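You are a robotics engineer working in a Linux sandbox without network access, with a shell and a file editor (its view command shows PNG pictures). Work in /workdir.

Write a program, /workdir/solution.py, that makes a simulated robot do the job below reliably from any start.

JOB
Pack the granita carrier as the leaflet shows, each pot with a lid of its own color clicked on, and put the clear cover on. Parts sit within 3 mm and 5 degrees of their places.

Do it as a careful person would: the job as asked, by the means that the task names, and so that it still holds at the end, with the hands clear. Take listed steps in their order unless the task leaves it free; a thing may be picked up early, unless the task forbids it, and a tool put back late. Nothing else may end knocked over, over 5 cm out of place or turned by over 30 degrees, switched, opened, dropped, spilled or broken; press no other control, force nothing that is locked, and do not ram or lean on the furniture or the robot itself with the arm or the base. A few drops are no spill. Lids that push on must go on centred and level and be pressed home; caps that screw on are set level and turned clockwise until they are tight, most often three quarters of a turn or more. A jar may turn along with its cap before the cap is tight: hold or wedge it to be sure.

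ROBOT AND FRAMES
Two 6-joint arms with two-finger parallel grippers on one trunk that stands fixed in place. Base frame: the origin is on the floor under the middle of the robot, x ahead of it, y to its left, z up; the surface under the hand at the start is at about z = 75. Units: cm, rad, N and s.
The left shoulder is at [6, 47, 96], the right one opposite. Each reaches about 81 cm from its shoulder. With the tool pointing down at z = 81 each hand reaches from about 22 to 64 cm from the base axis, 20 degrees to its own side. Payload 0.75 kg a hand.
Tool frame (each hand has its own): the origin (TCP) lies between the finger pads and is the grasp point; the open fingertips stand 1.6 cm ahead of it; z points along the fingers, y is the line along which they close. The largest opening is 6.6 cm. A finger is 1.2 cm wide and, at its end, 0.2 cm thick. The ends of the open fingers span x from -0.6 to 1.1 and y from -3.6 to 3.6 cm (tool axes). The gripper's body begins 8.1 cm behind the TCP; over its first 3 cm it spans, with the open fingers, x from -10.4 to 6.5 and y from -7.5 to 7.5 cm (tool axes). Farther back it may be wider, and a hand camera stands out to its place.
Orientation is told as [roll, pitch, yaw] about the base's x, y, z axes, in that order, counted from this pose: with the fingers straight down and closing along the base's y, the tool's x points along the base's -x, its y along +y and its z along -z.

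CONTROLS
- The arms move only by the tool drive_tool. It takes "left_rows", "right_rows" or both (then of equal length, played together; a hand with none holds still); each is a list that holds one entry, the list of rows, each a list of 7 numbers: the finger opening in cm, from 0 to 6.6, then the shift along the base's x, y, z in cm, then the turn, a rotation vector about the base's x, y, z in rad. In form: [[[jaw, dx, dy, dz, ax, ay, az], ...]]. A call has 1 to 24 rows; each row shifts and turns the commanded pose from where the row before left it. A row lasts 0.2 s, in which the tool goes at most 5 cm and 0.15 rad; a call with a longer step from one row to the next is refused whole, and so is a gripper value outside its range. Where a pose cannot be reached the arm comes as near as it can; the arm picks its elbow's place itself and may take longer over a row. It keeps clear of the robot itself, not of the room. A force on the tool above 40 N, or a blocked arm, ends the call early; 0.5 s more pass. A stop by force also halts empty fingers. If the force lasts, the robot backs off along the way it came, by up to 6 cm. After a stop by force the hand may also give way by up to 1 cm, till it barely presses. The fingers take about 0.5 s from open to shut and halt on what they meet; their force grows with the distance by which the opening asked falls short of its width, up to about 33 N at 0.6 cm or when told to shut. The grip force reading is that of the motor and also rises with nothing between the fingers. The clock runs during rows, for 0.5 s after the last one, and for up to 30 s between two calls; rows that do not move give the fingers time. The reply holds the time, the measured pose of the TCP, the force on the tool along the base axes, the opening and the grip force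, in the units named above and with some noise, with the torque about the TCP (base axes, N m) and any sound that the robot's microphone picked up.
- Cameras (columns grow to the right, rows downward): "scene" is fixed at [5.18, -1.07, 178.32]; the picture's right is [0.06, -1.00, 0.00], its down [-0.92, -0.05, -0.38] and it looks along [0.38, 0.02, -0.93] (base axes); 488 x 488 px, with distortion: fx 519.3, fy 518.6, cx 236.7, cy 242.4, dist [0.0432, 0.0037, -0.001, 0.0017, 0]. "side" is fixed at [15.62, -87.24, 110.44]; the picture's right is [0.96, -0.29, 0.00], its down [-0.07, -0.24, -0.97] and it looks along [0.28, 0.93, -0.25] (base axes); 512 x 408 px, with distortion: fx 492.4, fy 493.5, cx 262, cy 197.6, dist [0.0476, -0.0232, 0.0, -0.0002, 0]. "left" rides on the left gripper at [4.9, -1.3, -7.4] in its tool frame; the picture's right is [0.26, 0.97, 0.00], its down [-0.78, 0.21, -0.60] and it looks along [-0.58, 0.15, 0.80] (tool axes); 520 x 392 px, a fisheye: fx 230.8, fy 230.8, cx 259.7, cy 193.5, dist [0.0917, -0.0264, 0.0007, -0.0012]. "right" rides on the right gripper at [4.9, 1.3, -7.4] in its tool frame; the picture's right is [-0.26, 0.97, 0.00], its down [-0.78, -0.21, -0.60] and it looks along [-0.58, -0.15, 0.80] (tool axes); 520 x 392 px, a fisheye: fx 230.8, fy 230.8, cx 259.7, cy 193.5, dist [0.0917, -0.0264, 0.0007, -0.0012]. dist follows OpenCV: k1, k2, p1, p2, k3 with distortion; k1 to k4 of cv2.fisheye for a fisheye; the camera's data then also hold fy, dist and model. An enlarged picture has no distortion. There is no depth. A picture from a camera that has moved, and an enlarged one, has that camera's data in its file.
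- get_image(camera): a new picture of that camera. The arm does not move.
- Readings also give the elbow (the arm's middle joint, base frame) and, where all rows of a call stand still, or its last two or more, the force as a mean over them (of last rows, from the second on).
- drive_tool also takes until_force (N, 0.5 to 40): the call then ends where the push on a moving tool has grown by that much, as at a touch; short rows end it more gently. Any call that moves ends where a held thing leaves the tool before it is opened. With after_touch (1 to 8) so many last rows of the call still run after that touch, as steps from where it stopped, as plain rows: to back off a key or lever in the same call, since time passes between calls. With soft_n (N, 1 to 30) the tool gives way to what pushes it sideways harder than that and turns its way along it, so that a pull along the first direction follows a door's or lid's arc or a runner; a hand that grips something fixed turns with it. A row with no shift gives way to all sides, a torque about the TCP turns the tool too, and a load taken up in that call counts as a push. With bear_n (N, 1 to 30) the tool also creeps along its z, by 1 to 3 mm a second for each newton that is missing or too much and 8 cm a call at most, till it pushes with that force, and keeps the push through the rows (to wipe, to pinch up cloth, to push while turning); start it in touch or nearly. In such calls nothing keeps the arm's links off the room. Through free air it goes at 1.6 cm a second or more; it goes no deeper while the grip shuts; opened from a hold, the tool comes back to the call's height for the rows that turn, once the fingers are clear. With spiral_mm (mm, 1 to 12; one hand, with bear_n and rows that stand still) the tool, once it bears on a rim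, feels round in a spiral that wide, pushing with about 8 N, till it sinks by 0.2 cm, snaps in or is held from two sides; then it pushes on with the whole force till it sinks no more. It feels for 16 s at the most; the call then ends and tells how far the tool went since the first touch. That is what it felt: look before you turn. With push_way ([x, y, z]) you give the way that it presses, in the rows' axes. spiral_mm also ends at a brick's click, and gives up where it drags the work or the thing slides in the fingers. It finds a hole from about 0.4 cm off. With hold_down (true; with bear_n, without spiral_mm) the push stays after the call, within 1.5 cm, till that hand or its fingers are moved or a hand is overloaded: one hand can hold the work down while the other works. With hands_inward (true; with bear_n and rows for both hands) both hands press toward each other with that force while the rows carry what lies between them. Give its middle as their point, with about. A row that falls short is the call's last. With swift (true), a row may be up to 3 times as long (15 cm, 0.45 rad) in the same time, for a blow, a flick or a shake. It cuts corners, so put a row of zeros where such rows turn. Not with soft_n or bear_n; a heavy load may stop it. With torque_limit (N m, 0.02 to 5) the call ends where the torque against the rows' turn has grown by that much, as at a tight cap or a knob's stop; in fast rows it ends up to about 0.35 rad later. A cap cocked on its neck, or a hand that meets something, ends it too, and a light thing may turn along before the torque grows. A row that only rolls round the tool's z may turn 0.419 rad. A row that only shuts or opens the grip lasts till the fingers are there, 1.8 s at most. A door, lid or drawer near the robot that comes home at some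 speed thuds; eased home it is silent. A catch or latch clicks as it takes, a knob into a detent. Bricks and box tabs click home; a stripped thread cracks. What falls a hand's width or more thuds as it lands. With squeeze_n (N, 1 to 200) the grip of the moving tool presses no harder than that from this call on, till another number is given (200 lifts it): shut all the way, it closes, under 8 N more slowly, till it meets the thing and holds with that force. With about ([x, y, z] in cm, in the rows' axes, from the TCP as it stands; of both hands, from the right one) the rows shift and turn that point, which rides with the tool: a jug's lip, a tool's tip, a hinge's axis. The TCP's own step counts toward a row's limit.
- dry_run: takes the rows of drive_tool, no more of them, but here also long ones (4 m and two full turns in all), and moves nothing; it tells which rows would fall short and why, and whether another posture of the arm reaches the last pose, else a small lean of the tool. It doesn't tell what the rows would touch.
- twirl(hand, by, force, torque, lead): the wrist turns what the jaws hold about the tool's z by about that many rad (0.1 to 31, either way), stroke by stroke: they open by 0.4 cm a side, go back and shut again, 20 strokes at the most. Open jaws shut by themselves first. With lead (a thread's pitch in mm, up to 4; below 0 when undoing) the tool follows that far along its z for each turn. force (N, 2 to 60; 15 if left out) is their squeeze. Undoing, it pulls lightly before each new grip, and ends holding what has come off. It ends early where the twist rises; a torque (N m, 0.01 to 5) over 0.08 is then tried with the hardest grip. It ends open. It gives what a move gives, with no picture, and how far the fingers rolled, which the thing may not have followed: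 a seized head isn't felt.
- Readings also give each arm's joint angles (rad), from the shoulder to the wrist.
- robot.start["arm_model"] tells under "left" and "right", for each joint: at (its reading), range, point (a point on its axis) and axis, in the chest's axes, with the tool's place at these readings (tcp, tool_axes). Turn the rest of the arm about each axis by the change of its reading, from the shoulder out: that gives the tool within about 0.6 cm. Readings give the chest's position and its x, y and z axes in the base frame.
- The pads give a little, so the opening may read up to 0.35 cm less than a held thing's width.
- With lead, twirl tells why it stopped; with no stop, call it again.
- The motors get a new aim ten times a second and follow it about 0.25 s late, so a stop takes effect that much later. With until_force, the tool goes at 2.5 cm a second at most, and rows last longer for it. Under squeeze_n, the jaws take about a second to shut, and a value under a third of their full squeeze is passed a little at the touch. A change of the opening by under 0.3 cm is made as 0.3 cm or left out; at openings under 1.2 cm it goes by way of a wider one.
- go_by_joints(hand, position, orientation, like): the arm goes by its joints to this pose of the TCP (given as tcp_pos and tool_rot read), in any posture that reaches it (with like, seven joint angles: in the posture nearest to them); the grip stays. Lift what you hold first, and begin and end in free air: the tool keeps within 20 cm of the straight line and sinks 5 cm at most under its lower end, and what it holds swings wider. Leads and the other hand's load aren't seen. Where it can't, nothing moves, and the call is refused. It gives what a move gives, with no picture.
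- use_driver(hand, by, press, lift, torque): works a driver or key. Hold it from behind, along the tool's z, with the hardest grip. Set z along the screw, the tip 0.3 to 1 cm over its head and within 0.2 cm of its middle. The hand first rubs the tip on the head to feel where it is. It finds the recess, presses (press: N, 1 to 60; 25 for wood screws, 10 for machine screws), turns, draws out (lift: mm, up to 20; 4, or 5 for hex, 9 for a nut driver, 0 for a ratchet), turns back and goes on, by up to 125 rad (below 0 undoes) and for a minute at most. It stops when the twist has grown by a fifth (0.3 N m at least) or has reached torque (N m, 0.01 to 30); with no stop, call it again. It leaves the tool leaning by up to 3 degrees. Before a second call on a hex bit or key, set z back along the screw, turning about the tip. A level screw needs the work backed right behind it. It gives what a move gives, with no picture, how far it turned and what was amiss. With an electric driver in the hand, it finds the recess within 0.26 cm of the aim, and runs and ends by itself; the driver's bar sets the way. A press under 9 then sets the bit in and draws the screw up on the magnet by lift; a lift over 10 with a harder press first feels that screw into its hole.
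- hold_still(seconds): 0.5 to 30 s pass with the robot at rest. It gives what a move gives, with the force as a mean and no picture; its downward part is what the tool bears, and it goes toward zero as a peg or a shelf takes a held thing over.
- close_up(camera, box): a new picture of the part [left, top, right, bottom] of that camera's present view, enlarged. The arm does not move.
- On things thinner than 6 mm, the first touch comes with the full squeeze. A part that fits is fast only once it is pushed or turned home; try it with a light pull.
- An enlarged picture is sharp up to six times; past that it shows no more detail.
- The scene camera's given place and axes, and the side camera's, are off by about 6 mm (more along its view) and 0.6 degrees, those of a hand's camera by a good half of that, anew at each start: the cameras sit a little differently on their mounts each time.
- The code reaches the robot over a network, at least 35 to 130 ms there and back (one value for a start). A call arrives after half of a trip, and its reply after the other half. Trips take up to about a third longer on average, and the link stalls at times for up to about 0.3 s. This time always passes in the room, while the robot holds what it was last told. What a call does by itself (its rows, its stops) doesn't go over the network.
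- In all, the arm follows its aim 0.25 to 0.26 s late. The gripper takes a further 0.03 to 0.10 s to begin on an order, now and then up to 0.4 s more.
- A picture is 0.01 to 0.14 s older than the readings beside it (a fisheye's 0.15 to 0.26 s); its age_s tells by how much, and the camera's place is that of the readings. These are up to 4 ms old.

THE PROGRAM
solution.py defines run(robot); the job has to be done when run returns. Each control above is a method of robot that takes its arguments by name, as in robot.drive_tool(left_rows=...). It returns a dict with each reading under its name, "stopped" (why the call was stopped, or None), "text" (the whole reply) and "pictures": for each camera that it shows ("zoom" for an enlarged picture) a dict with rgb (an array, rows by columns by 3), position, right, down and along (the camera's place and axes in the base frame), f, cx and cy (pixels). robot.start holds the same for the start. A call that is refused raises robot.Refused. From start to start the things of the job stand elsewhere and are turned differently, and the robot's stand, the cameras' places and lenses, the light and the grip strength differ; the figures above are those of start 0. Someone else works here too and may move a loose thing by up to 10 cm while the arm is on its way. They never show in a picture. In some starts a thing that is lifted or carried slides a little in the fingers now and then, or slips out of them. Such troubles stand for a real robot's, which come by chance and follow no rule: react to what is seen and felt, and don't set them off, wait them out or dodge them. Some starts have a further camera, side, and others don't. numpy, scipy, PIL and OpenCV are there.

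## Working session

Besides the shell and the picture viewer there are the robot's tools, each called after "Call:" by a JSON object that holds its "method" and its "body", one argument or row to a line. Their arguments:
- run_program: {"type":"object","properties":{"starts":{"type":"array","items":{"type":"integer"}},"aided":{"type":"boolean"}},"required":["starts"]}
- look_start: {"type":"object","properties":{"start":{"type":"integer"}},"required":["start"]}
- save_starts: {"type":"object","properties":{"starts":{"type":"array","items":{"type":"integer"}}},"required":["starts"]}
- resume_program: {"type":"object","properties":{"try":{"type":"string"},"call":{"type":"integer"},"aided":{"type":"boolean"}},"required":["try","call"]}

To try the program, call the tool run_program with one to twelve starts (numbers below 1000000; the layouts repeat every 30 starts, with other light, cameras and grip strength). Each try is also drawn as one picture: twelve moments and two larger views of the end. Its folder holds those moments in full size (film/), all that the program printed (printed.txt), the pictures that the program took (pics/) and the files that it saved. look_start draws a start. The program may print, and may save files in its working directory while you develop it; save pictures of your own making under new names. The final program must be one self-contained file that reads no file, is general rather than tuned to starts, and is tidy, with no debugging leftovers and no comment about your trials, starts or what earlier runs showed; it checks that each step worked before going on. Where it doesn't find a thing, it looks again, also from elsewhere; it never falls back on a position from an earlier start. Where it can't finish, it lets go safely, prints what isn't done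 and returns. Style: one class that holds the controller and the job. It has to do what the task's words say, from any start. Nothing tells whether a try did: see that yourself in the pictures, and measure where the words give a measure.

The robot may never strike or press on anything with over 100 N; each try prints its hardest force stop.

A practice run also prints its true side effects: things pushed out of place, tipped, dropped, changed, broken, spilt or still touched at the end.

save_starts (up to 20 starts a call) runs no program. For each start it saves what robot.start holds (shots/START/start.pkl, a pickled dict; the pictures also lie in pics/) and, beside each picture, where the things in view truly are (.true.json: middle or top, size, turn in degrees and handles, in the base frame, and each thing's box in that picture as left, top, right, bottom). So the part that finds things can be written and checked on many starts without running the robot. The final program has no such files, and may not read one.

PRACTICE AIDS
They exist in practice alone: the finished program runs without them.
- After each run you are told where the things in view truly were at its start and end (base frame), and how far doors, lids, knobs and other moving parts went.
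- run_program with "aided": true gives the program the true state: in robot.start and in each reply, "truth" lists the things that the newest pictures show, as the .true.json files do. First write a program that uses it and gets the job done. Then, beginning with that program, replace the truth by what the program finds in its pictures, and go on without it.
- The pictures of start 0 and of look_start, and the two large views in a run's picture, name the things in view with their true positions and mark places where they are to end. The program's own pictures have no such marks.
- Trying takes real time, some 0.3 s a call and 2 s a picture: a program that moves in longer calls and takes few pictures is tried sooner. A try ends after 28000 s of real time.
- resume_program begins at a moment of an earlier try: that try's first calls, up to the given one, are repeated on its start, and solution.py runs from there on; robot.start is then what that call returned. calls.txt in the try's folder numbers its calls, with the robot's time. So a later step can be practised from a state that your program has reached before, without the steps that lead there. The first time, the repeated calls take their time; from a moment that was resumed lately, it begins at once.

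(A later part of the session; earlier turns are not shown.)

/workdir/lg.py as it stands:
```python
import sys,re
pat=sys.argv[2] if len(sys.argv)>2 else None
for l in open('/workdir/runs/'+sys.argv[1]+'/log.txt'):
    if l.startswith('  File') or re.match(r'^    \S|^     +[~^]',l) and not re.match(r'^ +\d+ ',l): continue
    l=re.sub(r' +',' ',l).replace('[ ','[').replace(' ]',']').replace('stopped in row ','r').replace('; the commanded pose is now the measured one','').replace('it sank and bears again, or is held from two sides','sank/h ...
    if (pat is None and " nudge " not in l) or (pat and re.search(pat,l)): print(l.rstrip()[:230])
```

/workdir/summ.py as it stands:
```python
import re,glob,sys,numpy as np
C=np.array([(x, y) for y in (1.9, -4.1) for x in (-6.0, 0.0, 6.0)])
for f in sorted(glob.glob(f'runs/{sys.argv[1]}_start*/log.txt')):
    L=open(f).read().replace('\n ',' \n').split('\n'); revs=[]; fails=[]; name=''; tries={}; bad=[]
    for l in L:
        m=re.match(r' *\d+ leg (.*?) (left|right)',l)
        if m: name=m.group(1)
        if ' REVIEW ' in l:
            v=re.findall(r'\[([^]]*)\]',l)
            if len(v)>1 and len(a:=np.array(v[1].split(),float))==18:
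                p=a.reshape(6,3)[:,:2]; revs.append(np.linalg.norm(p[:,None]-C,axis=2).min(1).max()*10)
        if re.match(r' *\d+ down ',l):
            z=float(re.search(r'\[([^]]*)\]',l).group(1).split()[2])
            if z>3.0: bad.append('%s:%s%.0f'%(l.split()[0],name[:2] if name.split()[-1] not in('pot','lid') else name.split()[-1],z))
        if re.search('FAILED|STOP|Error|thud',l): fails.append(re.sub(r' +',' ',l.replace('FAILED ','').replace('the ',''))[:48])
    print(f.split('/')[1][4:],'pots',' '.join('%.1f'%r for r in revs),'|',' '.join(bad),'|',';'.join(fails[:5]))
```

Call:
{"method": "run_program", "body": {
  "starts": [122,109,110,111,112,113,114,115,116,117,118,121]
}}

```text
start 122: the program ran to its end; ended at 416 s after 250 calls; force stops 0; side effects: cc short1 is still touched; picture: runs/048_start122/film.png
truly, at the start (base frame, cm): carrier base middle [58.5, -5.8, 77.1], turned -85.0 degrees; long divider middle [44.7, -3.6, 77.8], turned -89.0 degrees; short divider middle [39.8, 3.0, 77.8], turned -89.0 degrees; freezer pack middle [30.7, -35.8, 78.1], turned -89.0 degrees; short divider middle [39.9, -10.2, 77.8], turned -89.0 degrees; freezer pack middle [61.3, -25.2, 78.1], turned 3.0 degrees; spoon packet middle [38.1, -33.0, 77.8], turned 101.0 degrees; granita pot middle [55.7, 25.9, 77.7], turned -106.0 degrees; granita pot middle [65.7, 15.5, 77.7], turned -20.0 degrees; granita pot middle [73.1, 38.0, 77.7], turned 8.0 degrees; granita pot middle [56.0, 17.1, 77.7], turned -110.0 degrees; granita pot middle [53.4, 32.9, 77.7], turned -90.0 degrees; granita pot middle [72.1, 28.8, 77.7], turned -106.0 degrees; carrier cover middle [63.0, -36.3, 79.3], turned 0.0 degrees; pot lid middle [44.1, 37.1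, 75.8], turned 44.0 degrees; pot lid middle [34.5, 17.2, 75.8], turned -88.0 degrees
truly, at the end (base frame, cm): carrier base middle [56.7, -7.4, 77.1], turned -84.0 degrees; long divider middle [43.2, -3.5, 77.8], turned -88.0 degrees; short divider middle [37.9, 2.9, 77.8], turned -88.0 degrees; freezer pack middle [30.7, -35.8, 78.1], turned -89.0 degrees; short divider middle [47.1, -52.6, 116.1], turned 179.0 degrees; freezer pack middle [61.3, -25.2, 78.1], turned 3.0 degrees; spoon packet middle [38.1, -33.0, 77.8], turned 101.0 degrees; granita pot middle [55.7, 25.9, 77.7], turned -106.0 degrees; granita pot middle [65.7, 15.5, 77.7], turned -20.0 degrees; granita pot middle [73.1, 38.0, 77.7], turned 8.0 degrees; granita pot middle [56.0, 17.1, 77.7], turned -110.0 degrees; granita pot middle [53.4, 32.9, 77.7], turned -90.0 degrees; granita pot middle [72.1, 28.8, 77.7], turned -106.0 degrees; carrier cover middle [63.0, -36.3, 79.3], turned 0.0 degrees; pot lid middle [44.1, 37.1, 75.8], turned 44.0 degrees; pot lid middle [34.5, 17.2, 75.8], turned -88.0 degrees
Clearing the right hand: there is no place to put the long divider down.
Clearing the right hand: there is no place to put the long divider down.
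Gave up: there is no place to put the long divider down. Not packed: long divider, short divider, short divider, freezer pack, freezer pack, spoon packet, green pot, red pot, red pot, yellow pot, yellow pot, green pot, green lid, red lid, red lid, yellow lid, yellow lid, green lid, cover.

start 109: the program ran to its end; ended at 1499 s after 970 calls; force stops 0; side effects: none; picture: runs/048_start109/film.png
truly, at the start (base frame, cm): carrier base middle [53.8, -1.8, 77.1], turned -82.0 degrees; long divider middle [35.6, -3.0, 77.8], turned -91.0 degrees; short divider middle [30.9, 3.7, 77.8], turned -91.0 degrees; freezer pack middle [52.4, -18.4, 78.1], turned -177.0 degrees; short divider middle [30.8, -9.5, 77.8], turned -91.0 degrees; freezer pack middle [54.7, -24.5, 78.1], turned 0.0 degrees; spoon packet middle [30.6, -35.4, 77.8], turned 112.0 degrees; granita pot middle [59.4, 23.6, 77.7], turned 124.0 degrees; granita pot middle [58.5, 16.4, 77.7], turned -92.0 degrees; granita pot middle [56.4, 34.7, 77.7], turned -87.0 degrees; granita pot middle [49.5, 16.5, 77.7], turned -90.0 degrees; granita pot middle [40.7, 25.1, 77.7], turned -76.0 degrees; granita pot middle [67.5, 23.9, 77.7], turned -101.0 degrees; carrier cover middle [49.2, -36.4, 79.3], turned -3.0 degrees; pot lid middle [63.9, 39.6, 75.8], turned -8.0 degrees; pot lid middle [49.5, 24.1, 75.8], turned 35.0 degrees
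truly, at the end (base frame, cm): carrier base middle [53.8, -1.8, 77.1], turned -82.0 degrees; long divider middle [52.7, -1.9, 77.6], turned -82.0 degrees; short divider middle [53.1, -4.9, 77.6], turned -172.0 degrees; freezer pack middle [54.2, -11.9, 79.1], turned -172.0 degrees; short divider middle [52.2, 1.0, 77.6], turned -172.0 degrees; freezer pack middle [51.4, 8.1, 79.1], turned -172.0 degrees; spoon packet middle [59.8, -0.9, 78.8], turned 98.0 degrees; granita pot middle [49.7, -2.3, 78.7], turned 72.0 degrees; granita pot middle [50.6, -8.3, 78.7], turned -65.0 degrees; granita pot middle [56.5, -7.5, 78.7], turned -28.0 degrees; granita pot middle [48.9, 3.7, 78.7], turned -102.0 degrees; granita pot middle [54.8, 4.5, 78.7], turned -168.0 degrees; granita pot middle [55.7, -1.4, 78.7], turned -133.0 degrees; carrier cover middle [53.9, -1.8, 82.5], turned 98.0 degrees; pot lid middle [49.7, -2.3, 81.7], turned -13.0 degrees; pot lid middle [50.6, -8.3, 81.7], turned 96.0 degrees

start 110: the program ran to its end; ended at 1315 s after 859 calls; force stops 0; side effects: none; picture: runs/048_start110/film.png
truly, at the start (base frame, cm): carrier base middle [51.0, 2.0, 77.1], turned -90.0 degrees; long divider middle [34.3, 2.7, 77.8], turned -82.0 degrees; short divider middle [28.6, 8.6, 77.8], turned -82.0 degrees; freezer pack middle [41.1, -15.5, 78.1], turned -22.0 degrees; short divider middle [30.5, -4.5, 77.8], turned -82.0 degrees; freezer pack middle [54.4, -13.6, 78.1], turned -4.0 degrees; spoon packet middle [31.2, -19.8, 77.8], turned -81.0 degrees; granita pot middle [53.4, 28.0, 77.7], turned -91.0 degrees; granita pot middle [62.0, 22.9, 77.7], turned 52.0 degrees; granita pot middle [68.3, 43.6, 77.7], turned 116.0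 degrees; granita pot middle [51.1, 20.2, 77.7], turned -73.0 degrees; granita pot middle [66.2, 33.5, 77.7], turned -16.0 degrees; granita pot middle [57.7, 38.2, 77.7], turned -146.0 degrees; carrier cover middle [50.0, -30.3, 79.3], turned -5.0 degrees; pot lid middle [48.6, 37.6, 75.8], turned -174.0 degrees; pot lid middle [32.7, 21.9, 75.8], turned -82.0 degrees
truly, at the end (base frame, cm): carrier base middle [51.0, 2.0, 77.1], turned -90.0 degrees; long divider middle [49.9, 2.0, 77.6], turned -90.0 degrees; short divider middle [50.0, -1.0, 77.6], turned -180.0 degrees; freezer pack middle [50.0, 12.1, 79.1], turned -180.0 degrees; short divider middle [50.0, 5.0, 77.6], turned 0.0 degrees; freezer pack middle [49.9, -8.2, 79.1], turned 0.0 degrees; spoon packet middle [57.0, 2.0, 78.8], turned -90.0 degrees; granita pot middle [46.9, 2.1, 78.7], turned -80.0 degrees; granita pot middle [46.9, -4.0, 78.7], turned 43.0 degrees; granita pot middle [52.9, -3.8, 78.7], turned 95.0 degrees; granita pot middle [47.0, 8.1, 78.7], turned -112.0 degrees; granita pot middle [52.9, 8.2, 78.7], turned -96.0 degrees; granita pot middle [52.9, 2.1, 78.7], turned -136.0 degrees; carrier cover middle [51.1, 2.1, 82.5], turned 90.0 degrees; pot lid middle [52.9, 8.2, 81.7], turned -164.0 degrees; pot lid middle [46.9, -4.0, 81.7], turned -21.0 degrees

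start 111: the program ran to its end; ended at 1862 s after 1204 calls; force stops 0; side effects: none; picture: runs/048_start111/film.png
truly, at the start (base frame, cm): carrier base middle [52.4, -0.5, 77.1], turned -90.0 degrees; long divider middle [32.6, -2.1, 77.8], turned -91.0 degrees; short divider middle [28.0, 4.6, 77.8], turned -91.0 degrees; freezer pack middle [33.5, -21.0, 78.1], turned 11.0 degrees; short divider middle [27.7, -8.5, 77.8], turned -91.0 degrees; freezer pack middle [50.5, -18.2, 78.1], turned 2.0 degrees; spoon packet middle [28.8, -39.7, 77.8], turned -72.0 degrees; granita pot middle [49.4, 25.3, 77.7], turned -40.0 degrees; granita pot middle [62.9, 17.7, 77.7], turned 93.0 degrees; granita pot middle [57.4, 40.5, 77.7], turned 95.0 degrees; granita pot middle [50.7, 16.8, 77.7], turned -89.0 degrees; granita pot middle [72.7, 36.1, 77.7], turned 122.0 degrees; granita pot middle [58.6, 28.9, 77.7], turned -8.0 degrees; carrier cover middle [47.5, -37.6, 79.3], turned -1.0 degrees; pot lid middle [49.2, 39.6, 75.8], turned -56.0 degrees; pot lid middle [32.0, 19.5, 75.8], turned -71.0 degrees
truly, at the end (base frame, cm): carrier base middle [51.9, -0.5, 77.1], turned -89.0 degrees; long divider middle [50.8, -0.5, 77.6], turned -89.0 degrees; short divider middle [50.8, -3.5, 77.6], turned -179.0 degrees; freezer pack middle [50.7, 9.7, 79.1], turned -179.0 degrees; short divider middle [50.8, 2.5, 77.6], turned 1.0 degrees; freezer pack middle [51.2, -10.6, 79.1], turned 1.0 degrees; spoon packet middle [58.0, -0.4, 78.8], turned -89.0 degrees; granita pot middle [53.8, 5.4, 78.7], turned -48.0 degrees; granita pot middle [48.0, -6.5, 78.7], turned 43.0 degrees; granita pot middle [54.0, -6.4, 78.7], turned 138.0 degrees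; granita pot middle [47.6, 5.5, 78.7], turned -116.0 degrees; granita pot middle [47.7, -0.5, 78.7], turned 95.0 degrees; granita pot middle [53.8, -0.5, 78.7], turned 119.0 degrees; carrier cover middle [52.0, -0.4, 82.5], turned -89.0 degrees; pot lid middle [53.8, 5.4, 81.7], turned -44.0 degrees; pot lid middle [48.0, -6.5, 81.7], turned 12.0 degrees

start 112: the program ran to its end; ended at 1392 s after 931 calls; force stops 0; side effects: none; picture: runs/048_start112/film.png
truly, at the start (base frame, cm): carrier base middle [50.2, -0.7, 77.1], turned -88.0 degrees; long divider middle [35.3, 2.8, 77.8], turned -78.0 degrees; short divider middle [29.2, 8.2, 77.8], turned -78.0 degrees; freezer pack middle [34.8, -19.2, 78.1], turned -174.0 degrees; short divider middle [32.0, -4.7, 77.8], turned -78.0 degrees; freezer pack middle [54.6, -19.0, 78.1], turned -18.0 degrees; spoon packet middle [31.3, -30.0, 77.8], turned -101.0 degrees; granita pot middle [49.8, 33.0, 77.7], turned 11.0 degrees; granita pot middle [57.0, 21.0, 77.7], turned -123.0 degrees; granita pot middle [76.8, 32.5, 77.7], turned -160.0 degrees; granita pot middle [48.2, 23.2, 77.7], turned -76.0 degrees; granita pot middle [60.9, 42.9, 77.7], turned -31.0 degrees; granita pot middle [58.7, 34.8, 77.7], turned -55.0 degrees; carrier cover middle [50.6, -32.5, 79.3], turned -176.0 degrees; pot lid middle [47.1, 43.6, 75.8], turned 180.0 degrees; pot lid middle [30.0, 22.0, 75.8], turned -83.0 degrees
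truly, at the end (base frame, cm): carrier base middle [50.2, -0.7, 77.1], turned -88.0 degrees; long divider middle [49.1, -0.8, 77.6], turned -87.0 degrees; short divider middle [49.3, -3.7, 77.6], turned -178.0 degrees; freezer pack middle [49.7, -10.9, 79.1], turned -178.0 degrees; short divider middle [49.0, 2.2, 77.6], turned 2.0 degrees; freezer pack middle [48.8, 9.3, 79.1], turned -178.0 degrees; spoon packet middle [56.3, -0.6, 78.8], turned -88.0 degrees; granita pot middle [51.9, 5.4, 78.7], turned 4.0 degrees; granita pot middle [46.3, -6.8, 78.7], turned -101.0 degrees; granita pot middle [45.9, 5.1, 78.7], turned 93.0 degrees; granita pot middle [52.3, -6.5, 78.7], turned -163.0 degrees; granita pot middle [46.2, -0.9, 78.7], turned -28.0 degrees; granita pot middle [52.2, -0.6, 78.7], turned -41.0 degrees; carrier cover middle [50.3, -0.7, 82.5], turned -87.0 degrees; pot lid middle [46.2, -0.9, 81.7], turned -167.0 degrees; pot lid middle [46.3, -6.8, 81.7], turned 10.0 degrees

start 113: the program ran to its end; ended at 1235 s after 845 calls; force stops 0; side effects: none; picture: runs/048_start113/film.png
truly, at the start (base frame, cm): carrier base middle [52.7, -0.9, 77.1], turned -92.0 degrees; long divider middle [36.9, -4.7, 77.8], turned -98.0 degrees; short divider middle [33.0, 2.5, 77.8], turned -98.0 degrees; freezer pack middle [50.8, -18.0, 78.1], turned -1.0 degrees; short divider middle [31.2, -10.6, 77.8], turned -98.0 degrees; freezer pack middle [46.4, -23.4, 78.1], turned 21.0 degrees; spoon packet middle [31.0, -36.2, 77.8], turned 102.0 degrees; granita pot middle [49.4, 24.5, 77.7], turned -86.0 degrees; granita pot middle [60.5, 17.4, 77.7], turned 73.0 degrees; granita pot middle [47.9, 35.1, 77.7], turned -156.0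 degrees; granita pot middle [50.1, 17.2, 77.7], turned -93.0 degrees; granita pot middle [58.1, 37.7, 77.7], turned -147.0 degrees; granita pot middle [58.0, 27.4, 77.7], turned -52.0 degrees; carrier cover middle [49.9, -37.0, 79.3], turned 1.0 degrees; pot lid middle [39.2, 34.6, 75.8], turned -86.0 degrees; pot lid middle [30.9, 14.3, 75.8], turned -94.0 degrees
truly, at the end (base frame, cm): carrier base middle [52.7, -0.9, 77.1], turned -92.0 degrees; long divider middle [51.6, -0.8, 77.6], turned -92.0 degrees; short divider middle [51.5, -3.8, 77.6], turned 178.0 degrees; freezer pack middle [52.0, 9.3, 79.1], turned 178.0 degrees; short divider middle [51.7, 2.1, 77.6], turned -2.0 degrees; freezer pack middle [51.2, -11.1, 79.1], turned -2.0 degrees; spoon packet middle [58.7, -1.1, 78.8], turned 88.0 degrees; granita pot middle [48.6, -0.7, 78.7], turned -147.0 degrees; granita pot middle [48.3, -6.8, 78.7], turned 81.0 degrees; granita pot middle [48.8, 5.3, 78.7], turned -167.0 degrees; granita pot middle [54.4, -6.9, 78.7], turned -44.0 degrees; granita pot middle [54.8, 5.1, 78.7], turned -169.0 degrees; granita pot middle [54.6, -0.9, 78.7], turned -23.0 degrees; carrier cover middle [52.7, -0.9, 82.5], turned 89.0 degrees; pot lid middle [48.6, -0.7, 81.7], turned -47.0 degrees; pot lid middle [48.3, -6.8, 81.7], turned -7.0 degrees

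start 114: the program ran to its end; ended at 1426 s after 930 calls; force stops 0; side effects: none; picture: runs/048_start114/film.png
truly, at the start (base frame, cm): carrier base middle [51.8, -5.1, 77.1], turned -97.0 degrees; long divider middle [33.6, -5.1, 77.8], turned -93.0 degrees; short divider middle [29.1, 1.7, 77.8], turned -93.0 degrees; freezer pack middle [42.0, -21.8, 78.1], turned 3.0 degrees; short divider middle [28.5, -11.5, 77.8], turned -93.0 degrees; freezer pack middle [58.4, -22.4, 78.1], turned 179.0 degrees; spoon packet middle [30.6, -32.5, 77.8], turned -66.0 degrees; granita pot middle [50.0, 30.0, 77.7], turned -86.0 degrees; granita pot middle [59.2, 17.7, 77.7], turned -149.0 degrees; granita pot middle [76.1, 34.2, 77.7], turned 151.0 degrees; granita pot middle [51.5, 16.5, 77.7], turned -83.0 degrees; granita pot middle [54.2, 38.5, 77.7], turned 66.0 degrees; granita pot middle [61.5, 30.0, 77.7], turned 11.0 degrees; carrier cover middle [51.5, -35.9, 79.3], turned -5.0 degrees; pot lid middle [41.2, 33.1, 75.8], turned -2.0 degrees; pot lid middle [31.1, 15.9, 75.8], turned -113.0 degrees
truly, at the end (base frame, cm): carrier base middle [51.8, -5.1, 77.1], turned -97.0 degrees; long divider middle [50.7, -5.0, 77.6], turned -97.0 degrees; short divider middle [50.3, -7.9, 77.6], turned 173.0 degrees; freezer pack middle [49.6, -15.1, 79.1], turned -7.0 degrees; short divider middle [51.1, -2.0, 77.6], turned -7.0 degrees; freezer pack middle [51.7, 5.2, 79.1], turned 173.0 degrees; spoon packet middle [57.7, -5.7, 78.8], turned 84.0 degrees; granita pot middle [54.3, 0.7, 78.7], turned -92.0 degrees; granita pot middle [53.6, -5.3, 78.7], turned 164.0 degrees; granita pot middle [48.4, 1.3, 78.7], turned 176.0 degrees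; granita pot middle [52.9, -11.3, 78.7], turned -142.0 degrees; granita pot middle [47.6, -4.5, 78.7], turned -20.0 degrees; granita pot middle [47.0, -10.5, 78.7], turned -76.0 degrees; carrier cover middle [51.8, -5.1, 82.5], turned 83.0 degrees; pot lid middle [47.6, -4.5, 81.7], turned -98.0 degrees; pot lid middle [53.6, -5.3, 81.7], turned -140.0 degrees

start 115: the program ran to its end; ended at 1796 s after 1136 calls; force stops 0; side effects: none; picture: runs/048_start115/film.png
truly, at the start (base frame, cm): carrier base middle [54.6, -7.8, 77.1], turned -84.0 degrees; long divider middle [35.8, -7.5, 77.8], turned -76.0 degrees; short divider middle [29.6, -2.2, 77.8], turned -76.0 degrees; freezer pack middle [38.5, -26.6, 78.1], turned -6.0 degrees; short divider middle [32.7, -15.0, 77.8], turned -76.0 degrees; freezer pack middle [60.0, -26.1, 78.1], turned 19.0 degrees; spoon packet middle [32.1, -38.5, 77.8], turned 84.0 degrees; granita pot middle [47.3, 19.8, 77.7], turned -87.0 degrees; granita pot middle [61.0, 13.1, 77.7], turned -102.0 degrees; granita pot middle [58.3, 32.0, 77.7], turned -118.0 degrees; granita pot middle [52.8, 12.5, 77.7], turned 134.0 degrees; granita pot middle [70.7, 19.3, 77.7], turned 41.0 degrees; granita pot middle [61.2, 21.5, 77.7], turned -167.0 degrees; carrier cover middle [50.5, -41.2, 79.3], turned -13.0 degrees; pot lid middle [40.5, 28.5, 75.8], turned -90.0 degrees; pot lid middle [32.6, 12.7, 75.8], turned 64.0 degrees
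truly, at the end (base frame, cm): carrier base middle [54.7, -7.8, 77.1], turned -84.0 degrees; long divider middle [53.6, -8.0, 77.6], turned -84.0 degrees; short divider middle [53.9, -10.9, 77.6], turned -174.0 degrees; freezer pack middle [52.7, 2.3, 79.1], turned 6.0 degrees; short divider middle [53.3, -4.9, 77.6], turned -175.0 degrees; freezer pack middle [54.7, -18.0, 79.1], turned 5.0 degrees; spoon packet middle [60.7, -7.3, 78.8], turned 96.0 degrees; granita pot middle [50.6, -8.2, 78.7], turned -2.0 degrees; granita pot middle [56.5, -7.6, 78.7], turned -174.0 degrees; granita pot middle [50.0, -2.2, 78.7], turned 143.0 degrees; granita pot middle [57.1, -13.5, 78.7], turned 136.0 degrees; granita pot middle [55.9, -1.5, 78.7], turned -46.0 degrees; granita pot middle [51.1, -14.2, 78.7], turned 26.0 degrees; carrier cover middle [54.8, -7.7, 82.5], turned 96.0 degrees; pot lid middle [55.9, -1.5, 81.7], turned -36.0 degrees; pot lid middle [51.1, -14.2, 81.7], turned -33.0 degrees

start 116: the program ran to its end; ended at 1494 s after 994 calls; force stops 0; side effects: none; picture: runs/048_start116/film.png
truly, at the start (base frame, cm): carrier base middle [52.9, -4.5, 77.1], turned -90.0 degrees; long divider middle [38.1, -1.7, 77.8], turned -83.0 degrees; short divider middle [32.5, 4.2, 77.8], turned -83.0 degrees; freezer pack middle [36.4, -19.7, 78.1], turned -5.0 degrees; short divider middle [34.1, -8.8, 77.8], turned -83.0 degrees; freezer pack middle [49.8, -22.8, 78.1], turned 12.0 degrees; spoon packet middle [30.8, -39.9, 77.8], turned 131.0 degrees; granita pot middle [49.9, 26.6, 77.7], turned 176.0 degrees; granita pot middle [73.4, 29.0, 77.7], turned 74.0 degrees; granita pot middle [58.4, 32.4, 77.7], turned -151.0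 degrees; granita pot middle [58.4, 13.2, 77.7], turned -120.0 degrees; granita pot middle [49.1, 38.3, 77.7], turned -114.0 degrees; granita pot middle [49.0, 15.4, 77.7], turned 146.0 degrees; carrier cover middle [49.5, -35.0, 79.3], turned 0.0 degrees; pot lid middle [40.6, 33.2, 75.8], turned -70.0 degrees; pot lid middle [30.6, 22.9, 75.8], turned 118.0 degrees
truly, at the end (base frame, cm): carrier base middle [52.9, -4.5, 77.1], turned -90.0 degrees; long divider middle [51.8, -4.5, 77.6], turned -90.0 degrees; short divider middle [51.8, -7.5, 77.6], turned 180.0 degrees; freezer pack middle [51.8, -14.6, 79.1], turned 0.0 degrees; short divider middle [51.8, -1.5, 77.6], turned 180.0 degrees; freezer pack middle [51.9, 5.7, 79.1], turned -180.0 degrees; spoon packet middle [59.0, -4.6, 78.8], turned -90.0 degrees; granita pot middle [48.8, -4.4, 78.7], turned 105.0 degrees; granita pot middle [54.9, -4.4, 78.7], turned 33.0 degrees; granita pot middle [54.7, -10.4, 78.7], turned -165.0 degrees; granita pot middle [48.8, 1.6, 78.7], turned -99.0 degrees; granita pot middle [54.9, 1.5, 78.7], turned 116.0 degrees; granita pot middle [48.7, -10.5, 78.7], turned 76.0 degrees; carrier cover middle [53.0, -4.4, 82.5], turned -90.0 degrees; pot lid middle [54.9, 1.5, 81.7], turned 153.0 degrees; pot lid middle [48.7, -10.5, 81.7], turned -2.0 degrees

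start 117: the program ran to its end; ended at 1337 s after 875 calls; force stops 0; side effects: none; picture: runs/048_start117/film.png
truly, at the start (base frame, cm): carrier base middle [49.5, -2.7, 77.1], turned -89.0 degrees; long divider middle [35.7, -2.9, 77.8], turned -90.0 degrees; short divider middle [30.9, 3.7, 77.8], turned -90.0 degrees; freezer pack middle [31.6, -22.9, 78.1], turned -39.0 degrees; short divider middle [30.8, -9.5, 77.8], turned -90.0 degrees; freezer pack middle [44.7, -19.1, 78.1], turned 173.0 degrees; spoon packet middle [31.0, -38.1, 77.8], turned -78.0 degrees; granita pot middle [48.3, 24.7, 77.7], turned 133.0 degrees; granita pot middle [69.0, 33.1, 77.7], turned -128.0 degrees; granita pot middle [59.4, 40.5, 77.7], turned 125.0 degrees; granita pot middle [58.9, 24.1, 77.7], turned -121.0 degrees; granita pot middle [51.1, 35.4, 77.7], turned 76.0 degrees; granita pot middle [56.4, 15.1, 77.7], turned 70.0 degrees; carrier cover middle [52.3, -35.3, 79.3], turned -2.0 degrees; pot lid middle [39.6, 34.8, 75.8], turned -141.0 degrees; pot lid middle [31.2, 17.2, 75.8], turned -86.0 degrees
truly, at the end (base frame, cm): carrier base middle [49.5, -2.7, 77.1], turned -89.0 degrees; long divider middle [48.4, -2.7, 77.6], turned -89.0 degrees; short divider middle [48.5, -5.7, 77.6], turned -179.0 degrees; freezer pack middle [48.2, 7.4, 79.1], turned 1.0 degrees; short divider middle [48.4, 0.3, 77.6], turned 1.0 degrees; freezer pack middle [48.7, -12.8, 79.1], turned -179.0 degrees; spoon packet middle [55.5, -2.6, 78.8], turned -89.0 degrees; granita pot middle [45.4, -2.7, 78.7], turned 163.0 degrees; granita pot middle [51.5, -2.6, 78.7], turned -127.0 degrees; granita pot middle [51.6, -8.6, 78.7], turned 155.0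 degrees; granita pot middle [45.4, 3.3, 78.7], turned -167.0 degrees; granita pot middle [51.3, 3.3, 78.7], turned -23.0 degrees; granita pot middle [45.6, -8.7, 78.7], turned 89.0 degrees; carrier cover middle [49.6, -2.6, 82.5], turned 91.0 degrees; pot lid middle [51.3, 3.3, 81.7], turned -109.0 degrees; pot lid middle [45.6, -8.7, 81.7], turned 173.0 degrees

start 118: the program ran to its end; ended at 1471 s after 943 calls; force stops 0; side effects: none; picture: runs/048_start118/film.png
truly, at the start (base frame, cm): carrier base middle [53.1, -3.1, 77.1], turned -96.0 degrees; long divider middle [36.8, -3.1, 77.8], turned -95.0 degrees; short divider middle [32.6, 3.9, 77.8], turned -95.0 degrees; freezer pack middle [42.8, -20.9, 78.1], turned -16.0 degrees; short divider middle [31.4, -9.2, 77.8], turned -95.0 degrees; freezer pack middle [55.9, -22.1, 78.1], turned -14.0 degrees; spoon packet middle [29.4, -32.1, 77.8], turned -105.0 degrees; granita pot middle [78.1, 31.9, 77.7], turned -134.0 degrees; granita pot middle [56.6, 19.0, 77.7], turned -89.0 degrees; granita pot middle [54.8, 38.4, 77.7], turned -160.0 degrees; granita pot middle [48.5, 15.2, 77.7], turned -76.0 degrees; granita pot middle [52.6, 28.5, 77.7], turned 52.0 degrees; granita pot middle [64.4, 25.5, 77.7], turned -91.0 degrees; carrier cover middle [48.7, -34.9, 79.3], turned -1.0 degrees; pot lid middle [46.9, 38.8, 75.8], turned -4.0 degrees; pot lid middle [32.4, 16.8, 75.8], turned -112.0 degrees
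truly, at the end (base frame, cm): carrier base middle [53.1, -3.1, 77.1], turned -96.0 degrees; long divider middle [52.0, -3.0, 77.6], turned -96.0 degrees; short divider middle [51.7, -5.9, 77.6], turned 174.0 degrees; freezer pack middle [53.1, 7.2, 79.1], turned 174.0 degrees; short divider middle [52.3, 0.0, 77.6], turned -6.0 degrees; freezer pack middle [51.0, -13.1, 79.1], turned -6.0 degrees; spoon packet middle [59.0, -3.8, 78.8], turned 84.0 degrees; granita pot middle [49.0, -2.7, 78.7], turned -161.0 degrees; granita pot middle [48.3, -8.6, 78.7], turned -156.0 degrees; granita pot middle [49.6, 3.3, 78.7], turned 77.0 degrees; granita pot middle [54.4, -9.4, 78.7], turned -22.0 degrees; granita pot middle [55.5, 2.7, 78.7], turned -94.0 degrees; granita pot middle [55.0, -3.3, 78.7], turned -147.0 degrees; carrier cover middle [53.2, -3.0, 82.5], turned 84.0 degrees; pot lid middle [49.0, -2.7, 81.7], turned -100.0 degrees; pot lid middle [55.0, -3.3, 81.7], turned 163.0 degrees

start 121: the program ran to its end; ended at 1362 s after 929 calls; force stops 0; side effects: none; picture: runs/048_start121/film.png
truly, at the start (base frame, cm): carrier base middle [49.5, -2.2, 77.1], turned -90.0 degrees; long divider middle [34.4, -10.0, 77.8], turned -84.0 degrees; short divider middle [29.0, -3.9, 77.8], turned -84.0 degrees; freezer pack middle [56.3, -19.8, 78.1], turned 165.0 degrees; short divider middle [30.3, -17.0, 77.8], turned -84.0 degrees; freezer pack middle [63.1, -9.3, 78.1], turned -86.0 degrees; spoon packet middle [30.2, -38.6, 77.8], turned 129.0 degrees; granita pot middle [49.3, 25.6, 77.7], turned 178.0 degrees; granita pot middle [59.8, 15.6, 77.7], turned 109.0 degrees; granita pot middle [62.5, 40.3, 77.7], turned -11.0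 degrees; granita pot middle [48.6, 17.4, 77.7], turned -29.0 degrees; granita pot middle [71.9, 25.5, 77.7], turned 115.0 degrees; granita pot middle [56.8, 24.9, 77.7], turned -112.0 degrees; carrier cover middle [49.6, -35.3, 79.3], turned 2.0 degrees; pot lid middle [38.9, 36.0, 75.8], turned -60.0 degrees; pot lid middle [32.1, 12.1, 75.8], turned -91.0 degrees
truly, at the end (base frame, cm): carrier base middle [49.5, -2.2, 77.1], turned -90.0 degrees; long divider middle [48.4, -2.2, 77.6], turned -90.0 degrees; short divider middle [48.5, -5.2, 77.6], turned 180.0 degrees; freezer pack middle [48.4, -12.4, 79.1], turned -180.0 degrees; short divider middle [48.5, 0.7, 77.6], turned 0.0 degrees; freezer pack middle [48.6, 8.0, 79.1], turned 0.0 degrees; spoon packet middle [55.6, -2.2, 78.8], turned -90.0 degrees; granita pot middle [45.6, -2.1, 78.7], turned -151.0 degrees; granita pot middle [45.4, -8.2, 78.7], turned 120.0 degrees; granita pot middle [51.4, -8.3, 78.7], turned -1.0 degrees; granita pot middle [45.5, 3.8, 78.7], turned -99.0 degrees; granita pot middle [51.5, 3.8, 78.7], turned 53.0 degrees; granita pot middle [51.5, -2.2, 78.7], turned -172.0 degrees; carrier cover middle [49.6, -2.1, 82.5], turned 90.0 degrees; pot lid middle [51.5, 3.8, 81.7], turned -40.0 degrees; pot lid middle [45.4, -8.2, 81.7], turned -10.0 degrees
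```

```bash
cd /workdir; python3 summ.py 048 | cut -c1-230; python3 lg.py 048_start122 | grep -v "nudge\|sighting" | cut -c1-190 | sed -n '21,75p'; cat k2.txt | grep -c OK; grep BAD k2.txt
```

```text
start109 pots 1.5 1.5 |  | 289 STOP stopped in row 4 (left hand): held thin;289 left arm was stopped on its way: stopped in ;362 spoon packet did not go into place ;376 spoon packet did not go into place 
start110 pots 1.4 1.5 |  | 811 STOP stopped in row 6 (right hand): held thi;813 cover has slipped out 
start111 pots 1.9 1.6 | 110:lo7 136:lo6 256:sh14 | 144 long divider has turned in fingers ;592 STOP stopped in row 5 (left hand): held thin;592 left arm was stopped on its way: stopped in ;600 green lid seems to have been moved 
start112 pots 2.5 1.6 | 200:sh17 227:sh21 | 
start113 pots 1.7 1.2 |  | 
start114 pots 1.7 1.2 |  | 352 green pot is not where it was 
start115 pots 2.5 1.8 1.1 |  | 405 green pot is not where it was 
start116 pots 1.9 1.2 | 114:lo6 137:lo31 | 420 green pot is not where it was 
start117 pots 1.9 0.9 |  | 328 green pot is not where it was 
start118 pots 1.8 1.3 |  | 
start121 pots 1.5 1.4 |  | 
start122 pots  | 134:lo16 159:lo19 178:lo27 203:lo5 219:lo6 234:lo5 | 179 long divider did not go into place ;235 long divider did not go into place ;240 there is no place to put long divider down ;242 there is no place to put lon
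 68 PACK step 0 call 68 t 505
 68 draw [-1.6 -1.92] 9.79
 70 obs [] share [0.84] n [252] fix [-0.05 0.03 0.04 0.34 0.21 0.03] carri [0.16 0.18 0. 0. -0. -0.19] w 2.81
 90 seek carrier False 0.92 [57.13 -6.76] -83.48
 90 PACK step 0 call 90 t 556
 90 leg long divider right 37.50 6.22 [56.03 -6.88 76.]
 92 obs [1] share [0.88 0.88] n [101 72] fix [-0.06 0.27 1.48 0.07 -0.03 0.01] rack [-4.3 -0.92 -0. 0. -0. -0.37] long [-1.13 -0.07 0. -0.84 -0. -0.03] w 2.39
 94 obs [2] share [0.83 0.83] n [76 82] fix [-0.01 0.65 -0.15 -0.36 -0.05 -0.] rack [-10.37 0.01 -0. 0. -0. 0.03] long [-6.14 -0.18 0. -0.62 -0. -0.02] w 2.39
 99 gripped [0.23 0.02 -0.25] 0.30
 104 side [0.88] [1.25 2.34 1.8 -0.44 0.04 -0.04]
 104 slide [-0.64 -0.59 -0.23 -0.01 -0.69 -0.37] [6.45]
 104 obs [3, 4, 5] share [0.61 0.93] n [108 1171] fix [-0.29 0.02 -0.61 0.24 -0. 0.2] long [0.11 0.1 -0.2 -0.13 0.09 0.08] carri [-0.01 0. 0. -0. 0. 0.] w 0.30
 108 side [0.89] [1.57 1.46 1.42 -0.41 0.04 -0.06]
 108 slide [-1.5 -0.07 -0.93 0.17 0.53 0.02] [5.53]
 108 obs [6, 7, 8] share [0.52 0.91] n [90 1095] fix [-0.04 0.11 -0.37 0.29 0.09 0.21] long [-0.3 0.09 -0. -0.36 0.46 -0.04] carri [-0.02 0.01 0. -0. 0. 0.01] w 0.30
 111 aligned [0.22 0.49 34.78 -0.41 0.51 0.03]
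 134 down [-0.14 2.14 16.26 1.18 -0.93 0.35] [12.2 6.4 11.4]
 137 side [0.86] [1.25 1.53 1.51 -0.42 0.02 0.03]
 137 slide [-4.82 1.65 -11.05 1.1 11.51 3.51] [4.24]
 137 obs [9, 10, 11] share [0.53 0.9] n [71 1033] fix [-0.02 0.44 -0.55 0.16 0.11 0.18] long [0.25 -0.09 -1.49 0.1 0.07 0.77] carri [-0.01 0.01 0. -0. 0. 0.] w 0.34
 137 part way [8.81 0.57 1.95 -8.33 -0.8]
 142 side [0.85] [1.3 1.95 1.47 -0.43 0.01 0.03]
 142 slide [-5.68 -0.24 -0.01 -0.14 2.54 -0.96] [4.57]
 142 obs [12, 13, 14] share [0.54 0.91] n [116 1163] fix [0.09 0.01 -0.29 0.29 0.09 0.2] long [-3.21 -0.12 -0.22 -0.63 1.28 -0.8] carri [-0.01 -0.01 0. 0. 0. -0.01] w 0.30
 146 aligned [-0.24 0.12 30.58 -0.25 0.56 -0.73]
 159 down [-0.4 1.65 19.04 0.55 -1.37 -0.15] [4.2 3.1 7.7]
 162 side [0.9] [1.19 1.05 0.87 -0.4 -0.07 0.01]
 162 slide [-4.18 -0.1 -3.6 -0.18 7.06 -0.12] [6.47]
 162 obs [15, 16, 17] share [0.58 0.9] n [111 1106] fix [-0.38 0.26 -0.39 0.38 0.05 0.07] long [-0.38 0.18 0.08 0.54 0.5 -0.09] carri [-0. -0.01 -0. -0. 0. -0.01] w 0.30
 162 part way [8.95 -0.15 2.62 -8.42 0.06]
 167 side [0.83] [1.7 1.82 1.41 -0.43 0.05 0.]
 167 slide [-0.57 -0.31 -0.5 0.7 1.83 -0.27] [6.95]
 167 obs [18, 19, 20] share [0.6 0.91] n [121 1145] fix [-0.7 -0.02 -0.43 0.34 0.02 0.24] long [0.13 -0.12 -0.81 -0.19 0.49 0.02] carri [-0.02 -0.02 0. -0. 0. -0.01] w 0.30
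 170 aligned [0.43 -0.06 34.9 0.15 -0.32 -0.45]
 178 down [-0.02 0.64 26.67 0.77 -1.24 -0.09] [7.4 2.7 6.3]
 179 FAILED the long divider did not go into place
 184 seek carrier False 0.91 [57.13 -6.76] -83.48
 184 PACK step 0 call 184 t 820
 184 leg long divider right 63.17 11.78 [40.37 -4.54 76.2]
 188 slide [-1.4 -0.36 -2.53 0.64 3.24 -0.59] [7.32]
 188 obs [21, 22] share [0.68 0.91] n [113 174] fix [-1.63 0.31 2.08 0.5 0.14 0.23] long [0.2 -0.56 0.47 -0.25 -0.56 -0.33] rack [0.08 -0.07 -0. 0. -0. -0.01] w 0.34
 191 slide [-0.43 0.02 -0.29 -3.84 -0.44 0.63] [4.09]
 191 obs [23, 24] share [0.62 0.92] n [99 212] fix [-0.3 0.3 0.33 1.02 0.12 0.49] long [-1.98 -0.62 -0.21 -1.9 -0.19 -0.32] rack [-0.03 -0.12 -0. -0. 0. 0.03] w 0.34
 196 aligned [0.27 -0.49 9.94 0.43 -0.63 -0.41]
 203 down [0.66 1.06 4.53 1.04 -1.15 -0.13] [1.7 1. 10.1]
 207 slide [-0.85 1.23 0.91 3.33 0.27 -0.15] [4.39]
 207 obs [25, 26] share [0.61 0.94] n [72 162] fix [-1.73 0.71 1.43 0.74 0.09 0.54] long [-0.48 -0.67 -0. 2.45 0.65 -1.17] rack [-0.02 -0.09 -0. 0. -0. 0.06] w 0.30
 214 aligned [-1.71 -0.01 8.7 -0.26 0.05 -0.1]
 219 down [0.66 1.84 6.35 0.37 -0.01 0.07] [-6.5 -3.7 11.4]
 223 slide [-0.51 -0.29 0.3 -1.47 0.06 -0.49] [5.65]
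 223 obs [27, 28] share [0.66 0.96] n [103 218] fix [-0.49 1.72 -0.01 0.94 0.06 0.48] long [-1.42 -0.2 -0.64 -1.36 0.25 0.1] rack [-0.06 -0.06 0. -0. -0. 0.04] w 0.30
 227 aligned [0.13 0.56 10. 0.25 -0.5 -0.36]
 234 down [0.6 1.52 5.11 0.97 -0.98 -0.19] [2.3 0.7 9.6]
 235 FAILED the long divider did not go into place
 240 seek carrier False 0.91 [57.13 -6.76] -83.48
17
```

```bash
cd /workdir; cat k2.txt | tail -3; grep -c OK k2.txt; grep -c BAD k2.txt; head -40 runs/048_start122/log.txt | cut -c1-260; wc -l src/*
```

```text
114 OK  [ 57. -11.] -97 legs 30 worst 12.0 t82 []
115 OK  [57. -5.] -93 legs 27 worst 19.7 t86 []
116 OK  [51.  1.] 89 legs 20 worst 22.0 t23 []
17
0
   0 PACK step 0 call 0 t 38
  12 seek carrier False 0.86 [58.56 -6.01] -85.86
  13 seek rack False 0.79 [39.93 -3.73] 90.10
  14 seek leaflet False 1.00 [74.26 -2.07] -98.81
  15 seek freezer pack False 0.72 [ 61.23 -25.63] 2.68
  16 seek freezer pack False 0.79 [ 30.4  -35.92] 90.18
  17 seek cover False 0.96 [ 62.83 -36.73] -0.33
  18 seek spoon packet False 0.93 [ 37.85 -33.14] 100.09
  19 seek red pot False 0.88 [65.99 15.24] -0.00
  20 seek green pot False 0.87 [56.31 16.94] -0.00
  21 seek yellow pot False 0.78 [53.79 32.85] 0.00
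  22 seek red pot False 0.88 [72.56 28.55] -0.00
  25 seek green pot False 0.76 [73.69 37.77] 0.00
  26 seek yellow pot False 0.85 [56.03 25.81] 0.00
  27 seek red lid False 0.92 [35.79 28.13] -0.00
  28 seek green lid False 0.87 [48.14 17.26] -0.00
  29 seek yellow lid False 0.92 [44.54 37.17] -0.00
  30 seek red lid False 0.86 [34.65 17.29] 0.00
  31 seek green lid False 0.60 [31.88 39.58] -0.00
  32 seek yellow lid False 0.82 [46.07 25.25] 0.00
  35 sighting 0.98
  37 sighting 0.95
  39 sighting 0.91
  41 sighting 0.87
  43 sighting 0.95
  45 sighting 0.94
  47 sighting 0.98
  51 sighting 0.97
  53 sighting 0.93
  55 sighting 0.91
  57 sighting 0.86
  59 sighting 0.96
  61 sighting 0.96
  63 sighting 0.98
  68 PACK step 0 call 68 t 505
  68 draw [-1.6  -1.92] 9.79
  70   obs [] share [0.84] n [252] fix [-0.05  0.03  0.04  0.34  0.21  0.03] carri [ 0.16  0.18  0.    0.   -0.   -0.19] w 2.81
  71 nudge False [ 1.01 -1.68 -7.  ] [ -1.34  -4.87 -11.03] [ 1.46 -2.01 -6.78]
  72 nudge False [-0.16 -0.07 -7.  ] [-1.89  1.99 -7.26] [-0.14 -0.06 -9.4 ]
  73 nudge False [-0.05 -0.03 -7.  ] [-0.15  0.1  -7.  ] [-1.03 -0.75 -6.39]
   98 src/a_geometry.py
  123 src/b_shapes.py
  259 src/c_things.py
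  190 src/d_vision.py
  119 src/e_search.py
  118 src/f_paths.py
  198 src/g_control.py
  195 src/h_looking.py
  122 src/i_planning.py
  269 src/j_handling.py
  215 src/k_job.py
 1906 total
```

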